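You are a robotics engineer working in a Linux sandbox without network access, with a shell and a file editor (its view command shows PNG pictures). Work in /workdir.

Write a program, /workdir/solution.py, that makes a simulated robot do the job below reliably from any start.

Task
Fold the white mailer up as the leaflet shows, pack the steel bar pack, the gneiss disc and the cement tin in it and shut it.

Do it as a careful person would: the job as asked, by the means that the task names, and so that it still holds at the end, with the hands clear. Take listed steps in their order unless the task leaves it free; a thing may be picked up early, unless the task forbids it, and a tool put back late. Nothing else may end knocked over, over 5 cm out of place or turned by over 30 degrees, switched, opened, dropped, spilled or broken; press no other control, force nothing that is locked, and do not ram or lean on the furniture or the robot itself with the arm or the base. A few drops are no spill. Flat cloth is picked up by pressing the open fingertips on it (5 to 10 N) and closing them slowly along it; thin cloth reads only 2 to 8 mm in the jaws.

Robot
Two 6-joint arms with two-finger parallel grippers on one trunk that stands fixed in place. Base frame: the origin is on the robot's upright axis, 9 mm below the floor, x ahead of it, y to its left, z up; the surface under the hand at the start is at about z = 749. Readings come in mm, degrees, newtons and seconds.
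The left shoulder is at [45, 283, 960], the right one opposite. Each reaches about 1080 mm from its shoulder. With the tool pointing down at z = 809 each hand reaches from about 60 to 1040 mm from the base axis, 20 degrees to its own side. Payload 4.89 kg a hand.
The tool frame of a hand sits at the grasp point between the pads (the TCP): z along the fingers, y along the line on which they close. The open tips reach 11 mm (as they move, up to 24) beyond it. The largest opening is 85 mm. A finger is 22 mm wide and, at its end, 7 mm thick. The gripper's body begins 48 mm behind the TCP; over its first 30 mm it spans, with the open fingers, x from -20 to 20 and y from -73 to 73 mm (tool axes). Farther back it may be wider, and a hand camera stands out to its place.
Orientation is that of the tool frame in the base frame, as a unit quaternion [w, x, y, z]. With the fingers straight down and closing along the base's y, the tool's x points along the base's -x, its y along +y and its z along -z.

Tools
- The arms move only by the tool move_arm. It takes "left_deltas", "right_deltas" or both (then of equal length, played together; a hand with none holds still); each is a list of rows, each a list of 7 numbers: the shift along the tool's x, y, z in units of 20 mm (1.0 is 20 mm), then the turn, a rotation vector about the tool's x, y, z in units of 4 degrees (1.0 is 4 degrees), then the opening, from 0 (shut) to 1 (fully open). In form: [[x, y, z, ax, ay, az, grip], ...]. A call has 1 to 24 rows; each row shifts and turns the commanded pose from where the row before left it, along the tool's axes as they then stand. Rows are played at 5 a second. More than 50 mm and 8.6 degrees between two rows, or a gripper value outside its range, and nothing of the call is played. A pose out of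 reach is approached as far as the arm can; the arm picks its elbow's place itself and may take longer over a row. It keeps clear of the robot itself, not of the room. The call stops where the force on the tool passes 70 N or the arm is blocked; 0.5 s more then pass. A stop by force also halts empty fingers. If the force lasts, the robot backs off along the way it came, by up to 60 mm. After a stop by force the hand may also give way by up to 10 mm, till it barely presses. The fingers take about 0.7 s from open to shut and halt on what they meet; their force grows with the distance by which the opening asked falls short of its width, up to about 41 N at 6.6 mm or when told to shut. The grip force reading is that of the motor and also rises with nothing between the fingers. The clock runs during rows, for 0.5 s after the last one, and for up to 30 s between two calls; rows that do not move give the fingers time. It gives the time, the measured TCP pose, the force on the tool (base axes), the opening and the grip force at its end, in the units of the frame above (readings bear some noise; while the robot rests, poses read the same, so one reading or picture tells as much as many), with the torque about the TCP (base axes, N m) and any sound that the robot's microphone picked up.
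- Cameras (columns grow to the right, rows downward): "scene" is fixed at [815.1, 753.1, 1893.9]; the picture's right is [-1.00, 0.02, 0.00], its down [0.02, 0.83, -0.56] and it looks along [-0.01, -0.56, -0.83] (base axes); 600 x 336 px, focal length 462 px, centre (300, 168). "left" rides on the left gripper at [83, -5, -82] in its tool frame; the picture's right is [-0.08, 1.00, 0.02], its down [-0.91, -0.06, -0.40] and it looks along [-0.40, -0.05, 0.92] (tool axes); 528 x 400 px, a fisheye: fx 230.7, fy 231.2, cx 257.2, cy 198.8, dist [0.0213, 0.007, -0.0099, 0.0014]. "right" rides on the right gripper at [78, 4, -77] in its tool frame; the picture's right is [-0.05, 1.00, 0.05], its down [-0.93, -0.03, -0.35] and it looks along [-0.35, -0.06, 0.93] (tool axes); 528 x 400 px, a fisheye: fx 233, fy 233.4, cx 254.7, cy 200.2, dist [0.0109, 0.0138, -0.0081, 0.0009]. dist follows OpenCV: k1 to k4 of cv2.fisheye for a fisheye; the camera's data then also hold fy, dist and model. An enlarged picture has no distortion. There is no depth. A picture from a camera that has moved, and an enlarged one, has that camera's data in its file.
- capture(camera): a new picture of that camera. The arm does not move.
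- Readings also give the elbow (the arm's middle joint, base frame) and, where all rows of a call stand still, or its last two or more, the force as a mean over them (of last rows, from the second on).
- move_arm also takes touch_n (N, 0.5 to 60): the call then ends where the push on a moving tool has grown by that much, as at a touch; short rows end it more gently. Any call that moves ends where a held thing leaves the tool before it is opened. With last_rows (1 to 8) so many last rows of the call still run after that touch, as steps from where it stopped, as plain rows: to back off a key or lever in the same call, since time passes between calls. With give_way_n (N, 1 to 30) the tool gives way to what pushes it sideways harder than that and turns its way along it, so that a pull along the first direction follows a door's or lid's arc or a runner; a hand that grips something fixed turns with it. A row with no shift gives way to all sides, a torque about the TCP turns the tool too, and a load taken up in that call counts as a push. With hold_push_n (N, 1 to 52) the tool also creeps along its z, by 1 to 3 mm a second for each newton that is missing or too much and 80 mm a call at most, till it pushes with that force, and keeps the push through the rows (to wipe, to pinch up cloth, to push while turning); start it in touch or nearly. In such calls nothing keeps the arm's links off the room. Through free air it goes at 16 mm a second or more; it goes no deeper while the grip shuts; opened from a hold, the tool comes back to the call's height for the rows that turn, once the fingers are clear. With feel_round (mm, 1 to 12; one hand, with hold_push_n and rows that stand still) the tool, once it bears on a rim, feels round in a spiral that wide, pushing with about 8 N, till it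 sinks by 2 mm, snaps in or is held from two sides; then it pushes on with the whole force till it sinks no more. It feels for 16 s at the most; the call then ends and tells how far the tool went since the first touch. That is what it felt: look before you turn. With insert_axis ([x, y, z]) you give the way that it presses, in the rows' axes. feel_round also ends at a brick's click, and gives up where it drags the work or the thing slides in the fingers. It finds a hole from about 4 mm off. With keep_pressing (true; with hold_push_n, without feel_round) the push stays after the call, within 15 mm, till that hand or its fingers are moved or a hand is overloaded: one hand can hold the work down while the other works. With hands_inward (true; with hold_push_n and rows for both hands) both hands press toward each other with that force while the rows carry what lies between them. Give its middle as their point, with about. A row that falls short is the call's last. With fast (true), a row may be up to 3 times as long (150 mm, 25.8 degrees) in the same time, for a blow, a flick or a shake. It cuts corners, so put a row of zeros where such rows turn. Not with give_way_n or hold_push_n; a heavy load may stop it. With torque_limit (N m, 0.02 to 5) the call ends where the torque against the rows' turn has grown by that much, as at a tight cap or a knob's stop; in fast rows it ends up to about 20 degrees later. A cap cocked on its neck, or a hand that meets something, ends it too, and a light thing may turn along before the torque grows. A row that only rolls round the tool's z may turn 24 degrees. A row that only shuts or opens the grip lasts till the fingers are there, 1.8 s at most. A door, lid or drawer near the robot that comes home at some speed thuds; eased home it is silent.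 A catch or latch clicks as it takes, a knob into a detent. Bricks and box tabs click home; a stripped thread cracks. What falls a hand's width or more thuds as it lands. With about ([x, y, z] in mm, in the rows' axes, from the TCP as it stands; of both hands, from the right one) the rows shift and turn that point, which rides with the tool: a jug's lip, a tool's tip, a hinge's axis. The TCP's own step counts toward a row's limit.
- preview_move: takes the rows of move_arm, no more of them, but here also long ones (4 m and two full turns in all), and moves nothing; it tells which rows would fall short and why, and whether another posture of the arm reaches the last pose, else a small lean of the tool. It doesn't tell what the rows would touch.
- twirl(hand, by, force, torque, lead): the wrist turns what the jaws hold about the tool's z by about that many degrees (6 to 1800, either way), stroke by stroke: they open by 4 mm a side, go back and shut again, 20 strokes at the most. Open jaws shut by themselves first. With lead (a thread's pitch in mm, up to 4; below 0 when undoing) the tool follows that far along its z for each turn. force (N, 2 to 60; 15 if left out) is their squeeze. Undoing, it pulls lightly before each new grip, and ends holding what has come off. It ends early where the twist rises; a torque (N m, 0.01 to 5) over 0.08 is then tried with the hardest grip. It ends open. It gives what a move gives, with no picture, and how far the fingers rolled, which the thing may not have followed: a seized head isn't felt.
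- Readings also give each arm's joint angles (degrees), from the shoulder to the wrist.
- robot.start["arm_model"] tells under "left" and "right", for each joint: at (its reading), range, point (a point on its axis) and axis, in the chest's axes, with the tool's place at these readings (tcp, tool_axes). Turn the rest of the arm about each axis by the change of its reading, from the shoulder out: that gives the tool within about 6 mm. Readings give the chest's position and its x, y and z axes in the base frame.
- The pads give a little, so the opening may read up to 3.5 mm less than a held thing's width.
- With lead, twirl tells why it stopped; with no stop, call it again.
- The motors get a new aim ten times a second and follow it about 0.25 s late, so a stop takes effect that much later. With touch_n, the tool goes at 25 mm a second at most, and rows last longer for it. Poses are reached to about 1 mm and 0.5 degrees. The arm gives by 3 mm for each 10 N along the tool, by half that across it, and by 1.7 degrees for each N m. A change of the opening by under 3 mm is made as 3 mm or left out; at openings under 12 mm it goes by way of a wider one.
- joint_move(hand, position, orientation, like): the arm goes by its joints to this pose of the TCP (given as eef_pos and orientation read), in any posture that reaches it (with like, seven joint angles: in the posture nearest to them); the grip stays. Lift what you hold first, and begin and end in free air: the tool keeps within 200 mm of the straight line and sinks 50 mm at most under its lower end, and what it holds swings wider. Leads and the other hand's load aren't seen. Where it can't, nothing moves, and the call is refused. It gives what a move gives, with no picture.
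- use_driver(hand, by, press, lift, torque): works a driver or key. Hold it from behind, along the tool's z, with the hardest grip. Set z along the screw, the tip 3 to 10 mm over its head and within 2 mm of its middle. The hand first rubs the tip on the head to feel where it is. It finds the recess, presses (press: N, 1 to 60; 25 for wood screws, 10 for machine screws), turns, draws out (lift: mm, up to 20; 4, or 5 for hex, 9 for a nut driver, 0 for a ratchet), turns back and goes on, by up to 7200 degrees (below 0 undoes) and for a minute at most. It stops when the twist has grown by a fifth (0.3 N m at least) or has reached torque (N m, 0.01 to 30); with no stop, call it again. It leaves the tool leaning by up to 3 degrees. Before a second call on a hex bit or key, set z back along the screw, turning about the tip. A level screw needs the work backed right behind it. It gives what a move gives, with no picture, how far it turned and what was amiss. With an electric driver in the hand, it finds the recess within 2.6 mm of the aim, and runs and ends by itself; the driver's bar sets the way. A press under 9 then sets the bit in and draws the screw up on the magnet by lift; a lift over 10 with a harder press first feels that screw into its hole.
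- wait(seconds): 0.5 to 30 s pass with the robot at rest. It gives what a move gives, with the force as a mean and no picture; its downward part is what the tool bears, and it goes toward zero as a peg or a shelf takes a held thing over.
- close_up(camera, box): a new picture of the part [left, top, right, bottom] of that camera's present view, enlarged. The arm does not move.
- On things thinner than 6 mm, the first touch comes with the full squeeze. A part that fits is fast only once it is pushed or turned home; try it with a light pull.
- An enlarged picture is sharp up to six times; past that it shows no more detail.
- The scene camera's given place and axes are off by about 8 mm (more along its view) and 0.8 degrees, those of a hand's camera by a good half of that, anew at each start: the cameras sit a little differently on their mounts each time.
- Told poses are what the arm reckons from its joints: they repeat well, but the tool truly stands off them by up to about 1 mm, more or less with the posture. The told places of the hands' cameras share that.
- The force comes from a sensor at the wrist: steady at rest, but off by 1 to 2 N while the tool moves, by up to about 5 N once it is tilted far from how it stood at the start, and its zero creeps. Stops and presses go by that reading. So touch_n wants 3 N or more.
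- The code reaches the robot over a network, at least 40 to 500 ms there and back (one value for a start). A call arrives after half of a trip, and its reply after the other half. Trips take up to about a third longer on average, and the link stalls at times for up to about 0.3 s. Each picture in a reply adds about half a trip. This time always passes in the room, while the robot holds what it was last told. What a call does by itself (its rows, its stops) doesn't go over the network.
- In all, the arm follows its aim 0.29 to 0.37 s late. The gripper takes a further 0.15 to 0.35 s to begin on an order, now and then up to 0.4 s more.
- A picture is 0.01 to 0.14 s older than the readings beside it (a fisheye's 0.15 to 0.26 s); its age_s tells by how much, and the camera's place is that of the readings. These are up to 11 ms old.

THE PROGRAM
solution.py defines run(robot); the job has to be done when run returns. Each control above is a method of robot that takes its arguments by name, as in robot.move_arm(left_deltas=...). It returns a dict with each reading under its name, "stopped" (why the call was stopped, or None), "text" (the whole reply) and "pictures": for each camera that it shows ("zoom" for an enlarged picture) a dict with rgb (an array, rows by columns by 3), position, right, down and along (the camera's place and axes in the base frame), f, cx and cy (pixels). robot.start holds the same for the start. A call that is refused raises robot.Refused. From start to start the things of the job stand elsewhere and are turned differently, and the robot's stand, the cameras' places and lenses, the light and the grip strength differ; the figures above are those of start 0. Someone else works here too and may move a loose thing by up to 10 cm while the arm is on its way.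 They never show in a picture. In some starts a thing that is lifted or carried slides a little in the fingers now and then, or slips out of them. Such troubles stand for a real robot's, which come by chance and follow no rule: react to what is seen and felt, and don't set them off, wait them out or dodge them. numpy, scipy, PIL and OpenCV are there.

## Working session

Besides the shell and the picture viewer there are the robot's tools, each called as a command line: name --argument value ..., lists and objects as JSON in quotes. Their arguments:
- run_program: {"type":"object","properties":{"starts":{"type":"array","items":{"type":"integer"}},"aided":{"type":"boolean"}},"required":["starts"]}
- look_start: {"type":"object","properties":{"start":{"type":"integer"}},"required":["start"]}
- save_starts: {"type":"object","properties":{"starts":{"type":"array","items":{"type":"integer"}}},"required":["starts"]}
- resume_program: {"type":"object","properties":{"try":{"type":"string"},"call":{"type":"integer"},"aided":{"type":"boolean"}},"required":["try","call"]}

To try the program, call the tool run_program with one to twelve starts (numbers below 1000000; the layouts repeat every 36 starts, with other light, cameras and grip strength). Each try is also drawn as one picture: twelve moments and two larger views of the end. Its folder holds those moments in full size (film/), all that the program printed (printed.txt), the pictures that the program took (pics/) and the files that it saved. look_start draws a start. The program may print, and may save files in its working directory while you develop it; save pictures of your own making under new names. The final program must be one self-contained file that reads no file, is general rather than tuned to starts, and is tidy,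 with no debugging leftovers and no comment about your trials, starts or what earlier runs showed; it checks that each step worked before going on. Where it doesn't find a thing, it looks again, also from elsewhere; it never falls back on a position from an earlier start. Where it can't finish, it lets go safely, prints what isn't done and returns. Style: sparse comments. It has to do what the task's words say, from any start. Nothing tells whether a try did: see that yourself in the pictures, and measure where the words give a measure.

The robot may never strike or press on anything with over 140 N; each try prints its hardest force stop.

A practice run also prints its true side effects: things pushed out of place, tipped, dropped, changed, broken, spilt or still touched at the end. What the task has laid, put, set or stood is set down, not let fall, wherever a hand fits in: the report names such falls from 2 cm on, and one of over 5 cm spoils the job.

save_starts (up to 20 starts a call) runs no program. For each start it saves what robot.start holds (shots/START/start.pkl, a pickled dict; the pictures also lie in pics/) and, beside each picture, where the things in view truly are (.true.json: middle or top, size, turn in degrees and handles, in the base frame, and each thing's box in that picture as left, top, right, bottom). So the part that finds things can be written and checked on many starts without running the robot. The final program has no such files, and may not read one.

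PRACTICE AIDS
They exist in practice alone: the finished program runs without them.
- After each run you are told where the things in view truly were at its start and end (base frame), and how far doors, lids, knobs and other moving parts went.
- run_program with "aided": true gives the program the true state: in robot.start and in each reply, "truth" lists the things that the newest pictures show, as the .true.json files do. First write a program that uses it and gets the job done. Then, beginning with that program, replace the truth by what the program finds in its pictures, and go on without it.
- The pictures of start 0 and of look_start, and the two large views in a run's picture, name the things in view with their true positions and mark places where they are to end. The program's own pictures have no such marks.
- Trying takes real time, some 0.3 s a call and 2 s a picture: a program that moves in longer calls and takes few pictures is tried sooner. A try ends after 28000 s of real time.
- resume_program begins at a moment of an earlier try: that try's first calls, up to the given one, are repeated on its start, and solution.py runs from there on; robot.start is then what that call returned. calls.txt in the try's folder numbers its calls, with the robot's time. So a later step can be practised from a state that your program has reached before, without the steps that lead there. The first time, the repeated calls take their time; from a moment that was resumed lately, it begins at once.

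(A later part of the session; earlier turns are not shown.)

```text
truly, at the start (base frame, mm): white mailer middle [677.0, 33.0, 746.0], turned -148.0 degrees; steel bar pack middle [1001.0, 302.0, 753.0], turned -118.0 degrees; white mailer inside top [680.0, 30.0, 748.0], turned -148.0 degrees; gneiss disc middle [416.0, -178.0, 754.0], turned -69.0 degrees; cement tin middle [589.0, -313.0, 753.0], turned 170.0 degrees; white mailer left front ear middle [737.0, 179.0, 746.0], turned to -0.0 degrees (shut 90.0, open 0.0); white mailer front wall middle [628.0, 112.0, 746.0], turned to 0.0 degrees (shut 90.0, open 0.0); white mailer left wall top middle [821.0, 124.0, 746.0], turned to 0.0 degrees (shut 90.0, open 0.0); white mailer left outer wall middle [792.0, 105.0, 746.0], turned to 0.0 degrees (shut 90.0, open 0.0); white mailer left inner wall middle [850.0, 142.0, 746.0], turned to 0.0 degrees (shut 90.0, open 0.0); white mailer right lid wing middle [678.0, -185.0, 746.0], turned to 0.0 degrees (shut 90.0, open 0.0); white mailer right back ear middle [618.0, -112.0, 746.0], turned to 0.0 degrees (shut 90.0, open 0.0); white mailer right inner wall middle [504.0, -75.0, 746.0], turned to 0.0 degrees (shut 90.0, open 0.0); white mailer right wall top middle [533.0, -57.0, 746.0], turned to 0.0 degrees (shut 90.0, open 0.0); white mailer right outer wall middle [563.0, -39.0, 746.0], turned to 0.0 degrees (shut 90.0, open 0.0); white mailer left back ear middle [834.0, 23.0, 746.0], turned to 0.0 degrees (shut 90.0, open 0.0)
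truly, at the end (base frame, mm): white mailer right wall top middle [595.0, -36.0, 809.0], turned to 92.5 degrees (shut 90.0, open 0.0); white mailer left wall top middle [702.0, 133.0, 809.0], turned to 87.1 degrees (shut 90.0, open 0.0); white mailer right outer wall middle [593.0, -39.0, 778.0], turned to 89.6 degrees (shut 90.0, open 0.0); white mailer left outer wall middle [704.0, 136.0, 778.0], turned to 89.6 degrees (shut 90.0, open 0.0); white mailer right lid wing middle [600.0, -28.0, 784.0], turned to 95.0 degrees (shut 90.0, open 0.0); white mailer right inner wall middle [597.0, -33.0, 778.0], turned to 86.8 degrees (shut 90.0, open 0.0); white mailer left inner wall middle [700.0, 130.0, 779.0], turned to 92.2 degrees (shut 90.0, open 0.0); white mailer left lid wing middle [697.0, 124.0, 784.0], turned to 96.2 degrees (shut 90.0, open 0.0); white mailer lid middle [649.0, 48.0, 807.0], turned to 91.0 degrees (shut 90.0, open 0.0); white mailer front wall middle [596.0, 82.0, 777.0], turned to 89.2 degrees (shut 90.0, open 0.0); white mailer tuck flap middle [599.0, 80.0, 776.0], turned to 88.6 degrees (shut 90.0, open 0.0); white mailer back wall middle [700.0, 16.0, 778.0], turned to 91.2 degrees (shut 90.0, open 0.0)
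truly, parts that move: white mailer left front ear turns from 90 (shut) to 0 (open) degrees: -0 at the start, -37 to 162.2 on the way, 89.5 at the end; white mailer front wall turns from 90 (shut) to 0 (open) degrees: 0 at the start, -4.3 to 149.1 on the way, 89.2 at the end; white mailer left wall top turns from 90 (shut) to 0 (open) degrees: 0 at the start, 0 to 99 on the way, 87.1 at the end; white mailer left outer wall turns from 90 (shut) to 0 (open) degrees: 0 at the start, 0 to 90.5 on the way, 89.6 at the end; white mailer left inner wall turns from 90 (shut) to 0 (open) degrees: 0 at the start, 0 to 115.4 on the way, 92.2 at the end; white mailer right lid wing turns from 90 (shut) to 0 (open) degrees: 0 at the start, 0 to 161.1 on the way, 95 at the end; white mailer right back ear turns from 90 (shut) to 0 (open) degrees: 0 at the start, -16.5 to 156.7 on the way, 89.6 at the end; white mailer right inner wall turns from 90 (shut) to 0 (open) degrees: 0 at the start, 0 to 113.7 on the way, 86.8 at the end
done

start 259: the program ran to its end; ended at 792 s after 420 calls; force stops 0; side effects: none; picture: runs/069_start259/film.png
truly, at the start (base frame, mm): white mailer middle [571.0, 498.0, 749.0], turned -85.0 degrees; steel bar pack middle [608.0, 792.0, 756.0], turned 55.0 degrees; white mailer inside top [575.0, 498.0, 751.0], turned -85.0 degrees; gneiss disc middle [552.0, 134.0, 756.0], turned -168.0 degrees; cement tin middle [445.0, 215.0, 757.0], turned -179.0 degrees; white mailer left front ear middle [470.0, 617.0, 749.0], turned to -0.0 degrees (shut 90.0, open 0.0); white mailer front wall middle [479.0, 490.0, 749.0], turned to 0.0 degrees (shut 90.0, open 0.0); white mailer left outer wall middle [561.0, 632.0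, 749.0], turned to 0.0 degrees (shut 90.0, open 0.0); white mailer left wall top middle [558.0, 667.0, 749.0], turned to 0.0 degrees (shut 90.0, open 0.0); white mailer left inner wall middle [555.0, 701.0, 749.0], turned to 0.0 degrees (shut 90.0, open 0.0); white mailer right front ear middle [490.0, 363.0, 749.0], turned to -0.0 degrees (shut 90.0, open 0.0); white mailer left back ear middle [653.0, 632.0, 749.0], turned to 0.0 degrees (shut 90.0, open 0.0); white mailer back wall middle [664.0, 505.0, 749.0], turned to -0.0 degrees (shut 90.0, open 0.0); white mailer right outer wall middle [582.0, 363.0, 749.0], turned to 0.0 degrees (shut 90.0, open 0.0); white mailer right wall top middle [585.0, 328.0, 749.0], turned to 0.0 degrees (shut 90.0, open 0.0); white mailer right back ear middle [673.0, 378.0, 749.0], turned to 0.0 degrees (shut 90.0, open 0.0)
truly, at the end (base frame, mm): white mailer left wall top middle [471.0, 237.0, 812.0], turned to 93.6 degrees (shut 90.0, open 0.0); white mailer right wall top middle [459.0, 37.0, 813.0], turned to 83.0 degrees (shut 90.0, open 0.0); white mailer left outer wall middle [472.0, 240.0, 781.0], turned to 89.6 degrees (shut 90.0, open 0.0); white mailer right outer wall middle [459.0, 33.0, 781.0], turned to 89.6 degrees (shut 90.0, open 0.0); white mailer left inner wall middle [471.0, 233.0, 781.0], turned to 85.8 degrees (shut 90.0, open 0.0); white mailer left lid wing middle [471.0, 226.0, 786.0], turned to 96.3 degrees (shut 90.0, open 0.0); white mailer right inner wall middle [460.0, 41.0, 782.0], turned to 96.3 degrees (shut 90.0, open 0.0); white mailer right lid wing middle [460.0, 47.0, 786.0], turned to 94.2 degrees (shut 90.0, open 0.0); white mailer lid middle [466.0, 137.0, 810.0], turned to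 91.0 degrees (shut 90.0, open 0.0); white mailer front wall middle [403.0, 140.0, 780.0], turned to 89.2 degrees (shut 90.0, open 0.0); white mailer back wall middle [526.0, 133.0, 781.0], turned to 91.1 degrees (shut 90.0, open 0.0)
truly, parts that move: white mailer left front ear turns from 90 (shut) to 0 (open) degrees: -0 at the start, -23.7 to 160.2 on the way, 89.5 at the end; white mailer front wall turns from 90 (shut) to 0 (open) degrees: 0 at the start, -4.2 to 145 on the way, 89.2 at the end; white mailer left outer wall turns from 90 (shut) to 0 (open) degrees: 0 at the start, 0 to 90.4 on the way, 89.6 at the end; white mailer left wall top turns from 90 (shut) to 0 (open) degrees: 0 at the start, 0 to 99.2 on the way, 93.6 at the end; white mailer left inner wall turns from 90 (shut) to 0 (open) degrees: 0 at the start, 0 to 111.6 on the way, 85.8 at the end; white mailer right front ear turns from 90 (shut) to 0 (open) degrees: -0 at the start, -23.7 to 160.8 on the way, 89.5 at the end; white mailer left back ear turns from 90 (shut) to 0 (open) degrees: 0 at the start, -13.9 to 159.7 on the way, 89.5 at the end; white mailer back wall turns from 90 (shut) to 0 (open) degrees: -0 at the start, -0.8 to 141.5 on the way, 91.1 at the end
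done

start 260: the program ran to its end; ended at 35 s after 19 calls; force stops 1, the hardest at 70 N; side effects: none; picture: runs/069_start260/film.png
truly, at the start (base frame, mm): white mailer middle [685.0, 41.0, 732.0], turned -115.0 degrees; steel bar pack middle [481.0, -291.0, 740.0], turned -178.0 degrees; white mailer inside top [689.0, 39.0, 734.0], turned -115.0 degrees; gneiss disc middle [1019.0, 319.0, 739.0], turned 45.0 degrees; cement tin middle [472.0, -162.0, 740.0], turned -52.0 degrees; white mailer right inner wall middle [599.0, -144.0, 732.0], turned to 0.0 degrees (shut 90.0, open 0.0); white mailer right back ear middle [715.0, -113.0, 732.0], turned to 0.0 degrees (shut 90.0, open 0.0); white mailer right lid wing middle [805.0, -142.0, 732.0], turned to 0.0 degrees (shut 90.0, open 0.0); white mailer right wall top middle [614.0, -113.0, 732.0], turned to 0.0 degrees (shut 90.0, open 0.0); white mailer right outer wall middle [628.0, -82.0, 732.0], turned to 0.0 degrees (shut 90.0, open 0.0); white mailer left front ear middle [655.0, 195.0, 732.0], turned to -0.0 degrees (shut 90.0, open 0.0); white mailer left inner wall middle [771.0, 226.0, 732.0], turned to 0.0 degrees (shut 90.0, open 0.0); white mailer left wall top middle [756.0, 195.0, 732.0], turned to 0.0 degrees (shut 90.0, open 0.0); white mailer left outer wall middle [742.0, 163.0, 732.0], turned to 0.0 degrees (shut 90.0, open 0.0); white mailer right front ear middle [548.0, -36.0, 732.0], turned to -0.0 degrees (shut 90.0, open 0.0); white mailer lid middle [852.0, -36.0, 732.0], turned to -0.0 degrees (shut 90.0, open 0.0)
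truly, at the end (base frame, mm): white mailer middle [685.0, 41.0, 732.0], turned -115.0 degrees; steel bar pack middle [481.0, -291.0, 740.0], turned -178.0 degrees; white mailer inside top [689.0, 39.0, 734.0], turned -115.0 degrees; gneiss disc middle [1019.0, 319.0, 739.0], turned 45.0 degrees; cement tin middle [472.0, -162.0, 740.0], turned -52.0 degrees; white mailer right inner wall middle [599.0, -144.0, 732.0], turned to 0.0 degrees (shut 90.0, open 0.0); white mailer right front ear middle [548.0, -36.0, 732.0], turned to -0.0 degrees (shut 90.0, open 0.0); white mailer right wall top middle [614.0, -113.0, 732.0], turned to 0.0 degrees (shut 90.0, open 0.0); white mailer left back ear middle [822.0, 118.0, 732.0], turned to 0.0 degrees (shut 90.0, open 0.0); white mailer left outer wall middle [742.0, 163.0, 732.0], turned to 0.0 degrees (shut 90.0, open 0.0); white mailer right outer wall middle [628.0, -82.0, 732.0], turned to 0.0 degrees (shut 90.0, open 0.0); white mailer back wall middle [770.0, 2.0, 732.0], turned to -0.0 degrees (shut 90.0, open 0.0); white mailer left wall top middle [756.0, 195.0, 732.0], turned to 0.0 degrees (shut 90.0, open 0.0); white mailer left lid wing middle [902.0, 68.0, 732.0], turned to 0.0 degrees (shut 90.0, open 0.0); white mailer left inner wall middle [771.0, 226.0, 732.0], turned to 0.0 degrees (shut 90.0, open 0.0); white mailer lid middle [852.0, -36.0, 732.0], turned to -0.0 degrees (shut 90.0, open 0.0)
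truly, parts that move: white mailer right inner wall turns from 90 (shut) to 0 (open) degrees: 0 at the start, 0 to 0 on the way, 0 at the end; white mailer right back ear turns from 90 (shut) to 0 (open) degrees: 0 at the start, 0 to 0 on the way, 0 at the end; white mailer right lid wing turns from 90 (shut) to 0 (open) degrees: 0 at the start, 0 to 0 on the way, 0 at the end; white mailer right wall top turns from 90 (shut) to 0 (open) degrees: 0 at the start, 0 to 0 on the way, 0 at the end; white mailer right outer wall turns from 90 (shut) to 0 (open) degrees: 0 at the start, 0 to 0 on the way, 0 at the end; white mailer left front ear turns from 90 (shut) to 0 (open) degrees: -0 at the start, -0 to -0 on the way, -0 at the end; white mailer left inner wall turns from 90 (shut) to 0 (open) degrees: 0 at the start, 0 to 0 on the way, 0 at the end; white mailer left wall top turns from 90 (shut) to 0 (open) degrees: 0 at the start, 0 to 0 on the way, 0 at the end
FAILED finding the mailer and the things a move was stopped in row 16 (right hand): the force on the tool passed its limit at 70 N (the readings are from after the stop); the commanded pose is now the measured one

start 261: the program ran to its end; ended at 782 s after 418 calls; force stops 0; side effects: none; picture: runs/069_start261/film.png
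truly, at the start (base frame, mm): white mailer middle [748.0, 200.0, 748.0], turned -103.0 degrees; steel bar pack middle [537.0, -21.0, 755.0], turned 35.0 degrees; white mailer inside top [752.0, 199.0, 749.0], turned -103.0 degrees; gneiss disc middle [944.0, 479.0, 755.0], turned -128.0 degrees; cement tin middle [445.0, -59.0, 756.0], turned 116.0 degrees; white mailer right inner wall middle [700.0, 2.0, 748.0], turned to 0.0 degrees (shut 90.0, open 0.0); white mailer right wall top middle [708.0, 35.0, 748.0], turned to 0.0 degrees (shut 90.0, open 0.0); white mailer right front ear middle [629.0, 98.0, 748.0], turned to -0.0 degrees (shut 90.0, open 0.0); white mailer right outer wall middle [716.0, 69.0, 748.0], turned to 0.0 degrees (shut 90.0, open 0.0); white mailer right back ear middle [807.0, 55.0, 748.0], turned to 0.0 degrees (shut 90.0, open 0.0); white mailer left front ear middle [688.0, 346.0, 748.0], turned to -0.0 degrees (shut 90.0, open 0.0); white mailer front wall middle [658.0, 222.0, 748.0], turned to 0.0 degrees (shut 90.0, open 0.0); white mailer right lid wing middle [901.0, 45.0, 748.0], turned to 0.0 degrees (shut 90.0, open 0.0); white mailer back wall middle [838.0, 178.0, 748.0], turned to -0.0 degrees (shut 90.0, open 0.0); white mailer left wall top middle [787.0, 365.0, 748.0], turned to 0.0 degrees (shut 90.0, open 0.0); white mailer left inner wall middle [795.0, 399.0, 748.0], turned to 0.0 degrees (shut 90.0, open 0.0)
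truly, at the end (base frame, mm): white mailer right wall top middle [593.0, 71.0, 811.0], turned to 89.4 degrees (shut 90.0, open 0.0); white mailer left wall top middle [677.0, 253.0, 811.0], turned to 86.2 degrees (shut 90.0, open 0.0); white mailer right outer wall middle [592.0, 68.0, 780.0], turned to 89.6 degrees (shut 90.0, open 0.0); white mailer left outer wall middle [679.0, 256.0, 780.0], turned to 89.6 degrees (shut 90.0, open 0.0); white mailer right inner wall middle [595.0, 75.0, 780.0], turned to 89.9 degrees (shut 90.0, open 0.0); white mailer right lid wing middle [598.0, 81.0, 785.0], turned to 95.3 degrees (shut 90.0, open 0.0); white mailer left inner wall middle [676.0, 250.0, 780.0], turned to 93.1 degrees (shut 90.0, open 0.0); white mailer left lid wing middle [673.0, 244.0, 785.0], turned to 95.5 degrees (shut 90.0, open 0.0); white mailer lid middle [636.0, 162.0, 808.0], turned to 91.1 degrees (shut 90.0, open 0.0); white mailer front wall middle [579.0, 188.0, 779.0], turned to 89.2 degrees (shut 90.0, open 0.0); white mailer tuck flap middle [582.0, 187.0, 778.0], turned to 88.4 degrees (shut 90.0, open 0.0); white mailer back wall middle [690.0, 137.0, 779.0], turned to 91.1 degrees (shut 90.0, open 0.0)
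truly, parts that move: white mailer right inner wall turns from 90 (shut) to 0 (open) degrees: 0 at the start, 0 to 119.4 on the way, 89.9 at the end; white mailer right wall top turns from 90 (shut) to 0 (open) degrees: 0 at the start, 0 to 99 on the way, 89.4 at the end; white mailer right front ear turns from 90 (shut) to 0 (open) degrees: -0 at the start, -27.9 to 162.4 on the way, 89.5 at the end; white mailer right outer wall turns from 90 (shut) to 0 (open) degrees: 0 at the start, 0 to 90.5 on the way, 89.6 at the end; white mailer right back ear turns from 90 (shut) to 0 (open) degrees: 0 at the start, -13.7 to 155.2 on the way, 89.5 at the end; white mailer left front ear turns from 90 (shut) to 0 (open) degrees: -0 at the start, -27.9 to 161 on the way, 89.5 at the end; white mailer front wall turns from 90 (shut) to 0 (open) degrees: 0 at the start, -4.5 to 146.6 on the way, 89.2 at the end; white mailer right lid wing turns from 90 (shut) to 0 (open) degrees: 0 at the start, 0 to 161.2 on the way, 95.3 at the end
done

start 262: the program ran to its end; ended at 765 s after 390 calls; force stops 0; side effects: none; picture: runs/069_start262/film.png
truly, at the start (base frame, mm): white mailer middle [690.0, 232.0, 732.0], turned -124.0 degrees; steel bar pack middle [901.0, 571.0, 739.0], turned 2.0 degrees; white mailer inside top [693.0, 229.0, 733.0], turned -124.0 degrees; gneiss disc middle [496.0, 38.0, 740.0], turned -83.0 degrees; cement tin middle [450.0, -85.0, 740.0], turned -152.0 degrees; white mailer front wall middle [613.0, 284.0, 732.0], turned to 0.0 degrees (shut 90.0, open 0.0); white mailer left front ear middle [686.0, 389.0, 732.0], turned to -0.0 degrees (shut 90.0, open 0.0); white mailer right inner wall middle [574.0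, 63.0, 732.0], turned to 0.0 degrees (shut 90.0, open 0.0); white mailer right wall top middle [594.0, 92.0, 732.0], turned to 0.0 degrees (shut 90.0, open 0.0); white mailer right back ear middle [693.0, 75.0, 732.0], turned to 0.0 degrees (shut 90.0, open 0.0); white mailer right front ear middle [542.0, 178.0, 732.0], turned to -0.0 degrees (shut 90.0, open 0.0); white mailer right outer wall middle [613.0, 120.0, 732.0], turned to 0.0 degrees (shut 90.0, open 0.0); white mailer right lid wing middle [777.0, 32.0, 732.0], turned to 0.0 degrees (shut 90.0, open 0.0); white mailer left outer wall middle [766.0, 343.0, 732.0], turned to 0.0 degrees (shut 90.0, open 0.0); white mailer left wall top middle [786.0, 372.0, 732.0], turned to 0.0 degrees (shut 90.0, open 0.0); white mailer left inner wall middle [805.0, 400.0, 732.0], turned to 0.0 degrees (shut 90.0, open 0.0)
truly, at the end (base frame, mm): white mailer right wall top middle [588.0, 88.0, 795.0], turned to 86.1 degrees (shut 90.0, open 0.0); white mailer left wall top middle [649.0, 279.0, 795.0], turned to 92.1 degrees (shut 90.0, open 0.0); white mailer right outer wall middle [587.0, 85.0, 763.0], turned to 89.6 degrees (shut 90.0, open 0.0); white mailer left outer wall middle [650.0, 282.0, 763.0], turned to 89.6 degrees (shut 90.0, open 0.0); white mailer right inner wall middle [589.0, 92.0, 764.0], turned to 93.2 degrees (shut 90.0, open 0.0); white mailer right lid wing middle [592.0, 98.0, 769.0], turned to 94.8 degrees (shut 90.0, open 0.0); white mailer left inner wall middle [648.0, 275.0, 763.0], turned to 87.2 degrees (shut 90.0, open 0.0); white mailer left lid wing middle [646.0, 269.0, 769.0], turned to 96.1 degrees (shut 90.0, open 0.0); white mailer lid middle [619.0, 183.0, 792.0],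 turned to 91.1 degrees (shut 90.0, open 0.0); white mailer front wall middle [560.0, 202.0, 763.0], turned to 89.2 degrees (shut 90.0, open 0.0); white mailer back wall middle [677.0, 165.0, 763.0], turned to 91.1 degrees (shut 90.0, open 0.0)
truly, parts that move: white mailer front wall turns from 90 (shut) to 0 (open) degrees: 0 at the start, -4.5 to 147.1 on the way, 89.2 at the end; white mailer left front ear turns from 90 (shut) to 0 (open) degrees: -0 at the start, -27.9 to 159.6 on the way, 89.5 at the end; white mailer right inner wall turns from 90 (shut) to 0 (open) degrees: 0 at the start, 0 to 112.9 on the way, 93.2 at the end; white mailer right wall top turns from 90 (shut) to 0 (open) degrees: 0 at the start, 0 to 99.3 on the way, 86.1 at the end; white mailer right back ear turns from 90 (shut) to 0 (open) degrees: 0 at the start, -17.3 to 159.6 on the way, 89.5 at the end; white mailer right front ear turns from 90 (shut) to 0 (open) degrees: -0 at the start, -27.9 to 154.9 on the way, 89.6 at the end; white mailer right outer wall turns from 90 (shut) to 0 (open) degrees: 0 at the start, 0 to 90.4 on the way, 89.6 at the end; white mailer right lid wing turns from 90 (shut) to 0 (open) degrees: 0 at the start, 0 to 161 on the way, 94.8 at the end
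done

start 263: the program ran to its end; ended at 821 s after 444 calls; force stops 0; side effects: none; picture: runs/069_start263/film.png
truly, at the start (base frame, mm): white mailer middle [793.0, 221.0, 746.0], turned 171.0 degrees; steel bar pack middle [504.0, -94.0, 753.0], turned 12.0 degrees; white mailer inside top [792.0, 217.0, 747.0], turned 171.0 degrees; gneiss disc middle [566.0, -13.0, 754.0], turned 160.0 degrees; cement tin middle [892.0, 462.0, 754.0], turned 148.0 degrees; white mailer tuck flap middle [750.0, -48.0, 746.0], turned to -0.0 degrees (shut 90.0, open 0.0); white mailer right front ear middle [682.0, 331.0, 746.0], turned to -0.0 degrees (shut 90.0, open 0.0); white mailer right inner wall middle [591.0, 253.0, 746.0], turned to -0.0 degrees (shut 90.0, open 0.0); white mailer right lid wing middle [650.0, 56.0, 746.0], turned to 0.0 degrees (shut 90.0, open 0.0); white mailer right wall top middle [625.0, 248.0, 746.0], turned to -0.0 degrees (shut 90.0, open 0.0); white mailer right outer wall middle [660.0, 242.0, 746.0], turned to -0.0 degrees (shut 90.0, open 0.0); white mailer lid middle [764.0, 39.0, 746.0], turned to -0.0 degrees (shut 90.0, open 0.0); white mailer front wall middle [808.0, 312.0, 746.0], turned to 0.0 degrees (shut 90.0, open 0.0); white mailer right back ear middle [653.0, 150.0, 746.0], turned to 0.0 degrees (shut 90.0, open 0.0); white mailer left lid wing middle [878.0, 20.0, 746.0], turned to 0.0 degrees (shut 90.0, open 0.0); white mailer back wall middle [778.0, 129.0, 746.0], turned to -0.0 degrees (shut 90.0, open 0.0)
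truly, at the end (base frame, mm): white mailer right wall top middle [607.0, 59.0, 809.0], turned to 90.6 degrees (shut 90.0, open 0.0); white mailer left wall top middle [709.0, 232.0, 809.0], turned to 86.7 degrees (shut 90.0, open 0.0); white mailer right outer wall middle [605.0, 56.0, 778.0], turned to 89.6 degrees (shut 90.0, open 0.0); white mailer left outer wall middle [711.0, 234.0, 778.0], turned to 89.6 degrees (shut 90.0, open 0.0); white mailer right inner wall middle [609.0, 62.0, 778.0], turned to 88.8 degrees (shut 90.0, open 0.0); white mailer right lid wing middle [613.0, 68.0, 783.0], turned to 95.2 degrees (shut 90.0, open 0.0); white mailer left inner wall middle [707.0, 228.0, 778.0], turned to 92.7 degrees (shut 90.0, open 0.0); white mailer left lid wing middle [704.0, 222.0, 783.0], turned to 95.6 degrees (shut 90.0, open 0.0); white mailer lid middle [658.0, 145.0, 807.0], turned to 91.0 degrees (shut 90.0, open 0.0); white mailer front wall middle [605.0, 177.0, 777.0], turned to 89.2 degrees (shut 90.0, open 0.0); white mailer back wall middle [711.0, 114.0, 778.0], turned to 91.2 degrees (shut 90.0, open 0.0)
truly, parts that move: white mailer tuck flap turns from 90 (shut) to 0 (open) degrees: -0 at the start, -1 to 109.7 on the way, 88.6 at the end; white mailer right front ear turns from 90 (shut) to 0 (open) degrees: -0 at the start, -27.5 to 162 on the way, 89.6 at the end; white mailer right inner wall turns from 90 (shut) to 0 (open) degrees: -0 at the start, -0 to 115.4 on the way, 88.8 at the end; white mailer right lid wing turns from 90 (shut) to 0 (open) degrees: 0 at the start, 0 to 161.7 on the way, 95.2 at the end; white mailer right wall top turns from 90 (shut) to 0 (open) degrees: -0 at the start, -0.1 to 99.2 on the way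, 90.6 at the end; white mailer right outer wall turns from 90 (shut) to 0 (open) degrees: -0 at the start, -0 to 90.5 on the way, 89.6 at the end; white mailer lid turns from 90 (shut) to 0 (open) degrees: -0 at the start, -4.1 to 91 on the way, 91 at the end; white mailer front wall turns from 90 (shut) to 0 (open) degrees: 0 at the start, -4.3 to 146.3 on the way, 89.2 at the end
done
```

```bash
cd /workdir && ls runs | tail -20
```

```text
066_start240
066_start241
066_start242
066_start247
066_start248
066_start249
067_start239
068_start239
069_start252
069_start253
069_start254
069_start255
069_start256
069_start257
069_start258
069_start259
069_start260
069_start261
069_start262
069_start263
```

```bash
cd /workdir && ls runs/069_start260 && cat runs/069_start260/printed.txt | head -60; cat runs/069_start260/calls.txt | cut -c1-200 | head -40; cat runs/069_start260/log.txt | cut -c1-250 | head -60
```

```text
calls.txt
film
film.png
log.txt
looks.pkl
pics
printed.txt
solution.py
FAILED finding the mailer and the things a move was stopped in row 16 (right hand): the force on the tool passed its limit at 70 N (the readings are from after the stop); the commanded pose is now the measured one
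1 4.8 s move_arm
2 6.2 s wait
3 6.5 s capture
4 7.0 s capture
5 7.4 s capture
6 12.4 s move_arm
7 13.8 s wait
8 14.1 s capture
9 14.6 s capture
10 15.0 s capture
11 18.6 s move_arm
12 19.9 s wait
13 20.2 s capture
14 20.7 s capture
15 21.2 s capture
16 28.5 s move_arm
17 32.5 s move_arm
18 32.8 s close_up
19 35.2 s move_arm
bias [2. 2.] 0.5
-- 0 finding the mailer and the things
   edge 63 -1.5 -0.3
   spot steel bar pack [0.63]
   spot cement tin [0.51]
   spot gneiss disc [0.07]
      >> 17 stopped in row 16 (right hand): the force on the tool passed its limit at 70 N (the readings are from after the stop); the commanded pose is now the measured one
Traceback (most recent call last):
  File "solution.py", line 2051, in play
    log('--',k,n); f(); j.save_state(k+1)
                   ~^^
  File "solution.py", line 1157, in survey
    self.box[2, 3] = self.feel_table()
                     ~~~~~~~~~~~~~~~^^
  File "solution.py", line 1191, in feel_table
    if not self.go(1, self.arms.shifted(1, -55 * Z), speed=12, touch_n=5):
           ~~~~~~~^^^^^^^^^^^^^^^^^^^^^^^^^^^^^^^^^^^^^^^^^^^^^^^^^^^^^^^
  File "solution.py", line 1107, in go
    return self.arms.move({side: list(path)}, **options)
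           ~~~~~~~~~~~~~~^^^^^^^^^^^^^^^^^^^^^^^^^^^^^^^
  File "solution.py", line 280, in move
    raise Failed("a move was " + stopped)
<run_path>.Failed: a move was stopped in row 16 (right hand): the force on the tool passed its limit at 70 N (the readings are from after the stop); the commanded pose is now the measured one

 18  32.5 error      l[-86  60 291] e0 w0 F[0 0 0] r[ 363 -207   -1] e0 w0 F[0 0 1] box [-1  1  0  0] 
```

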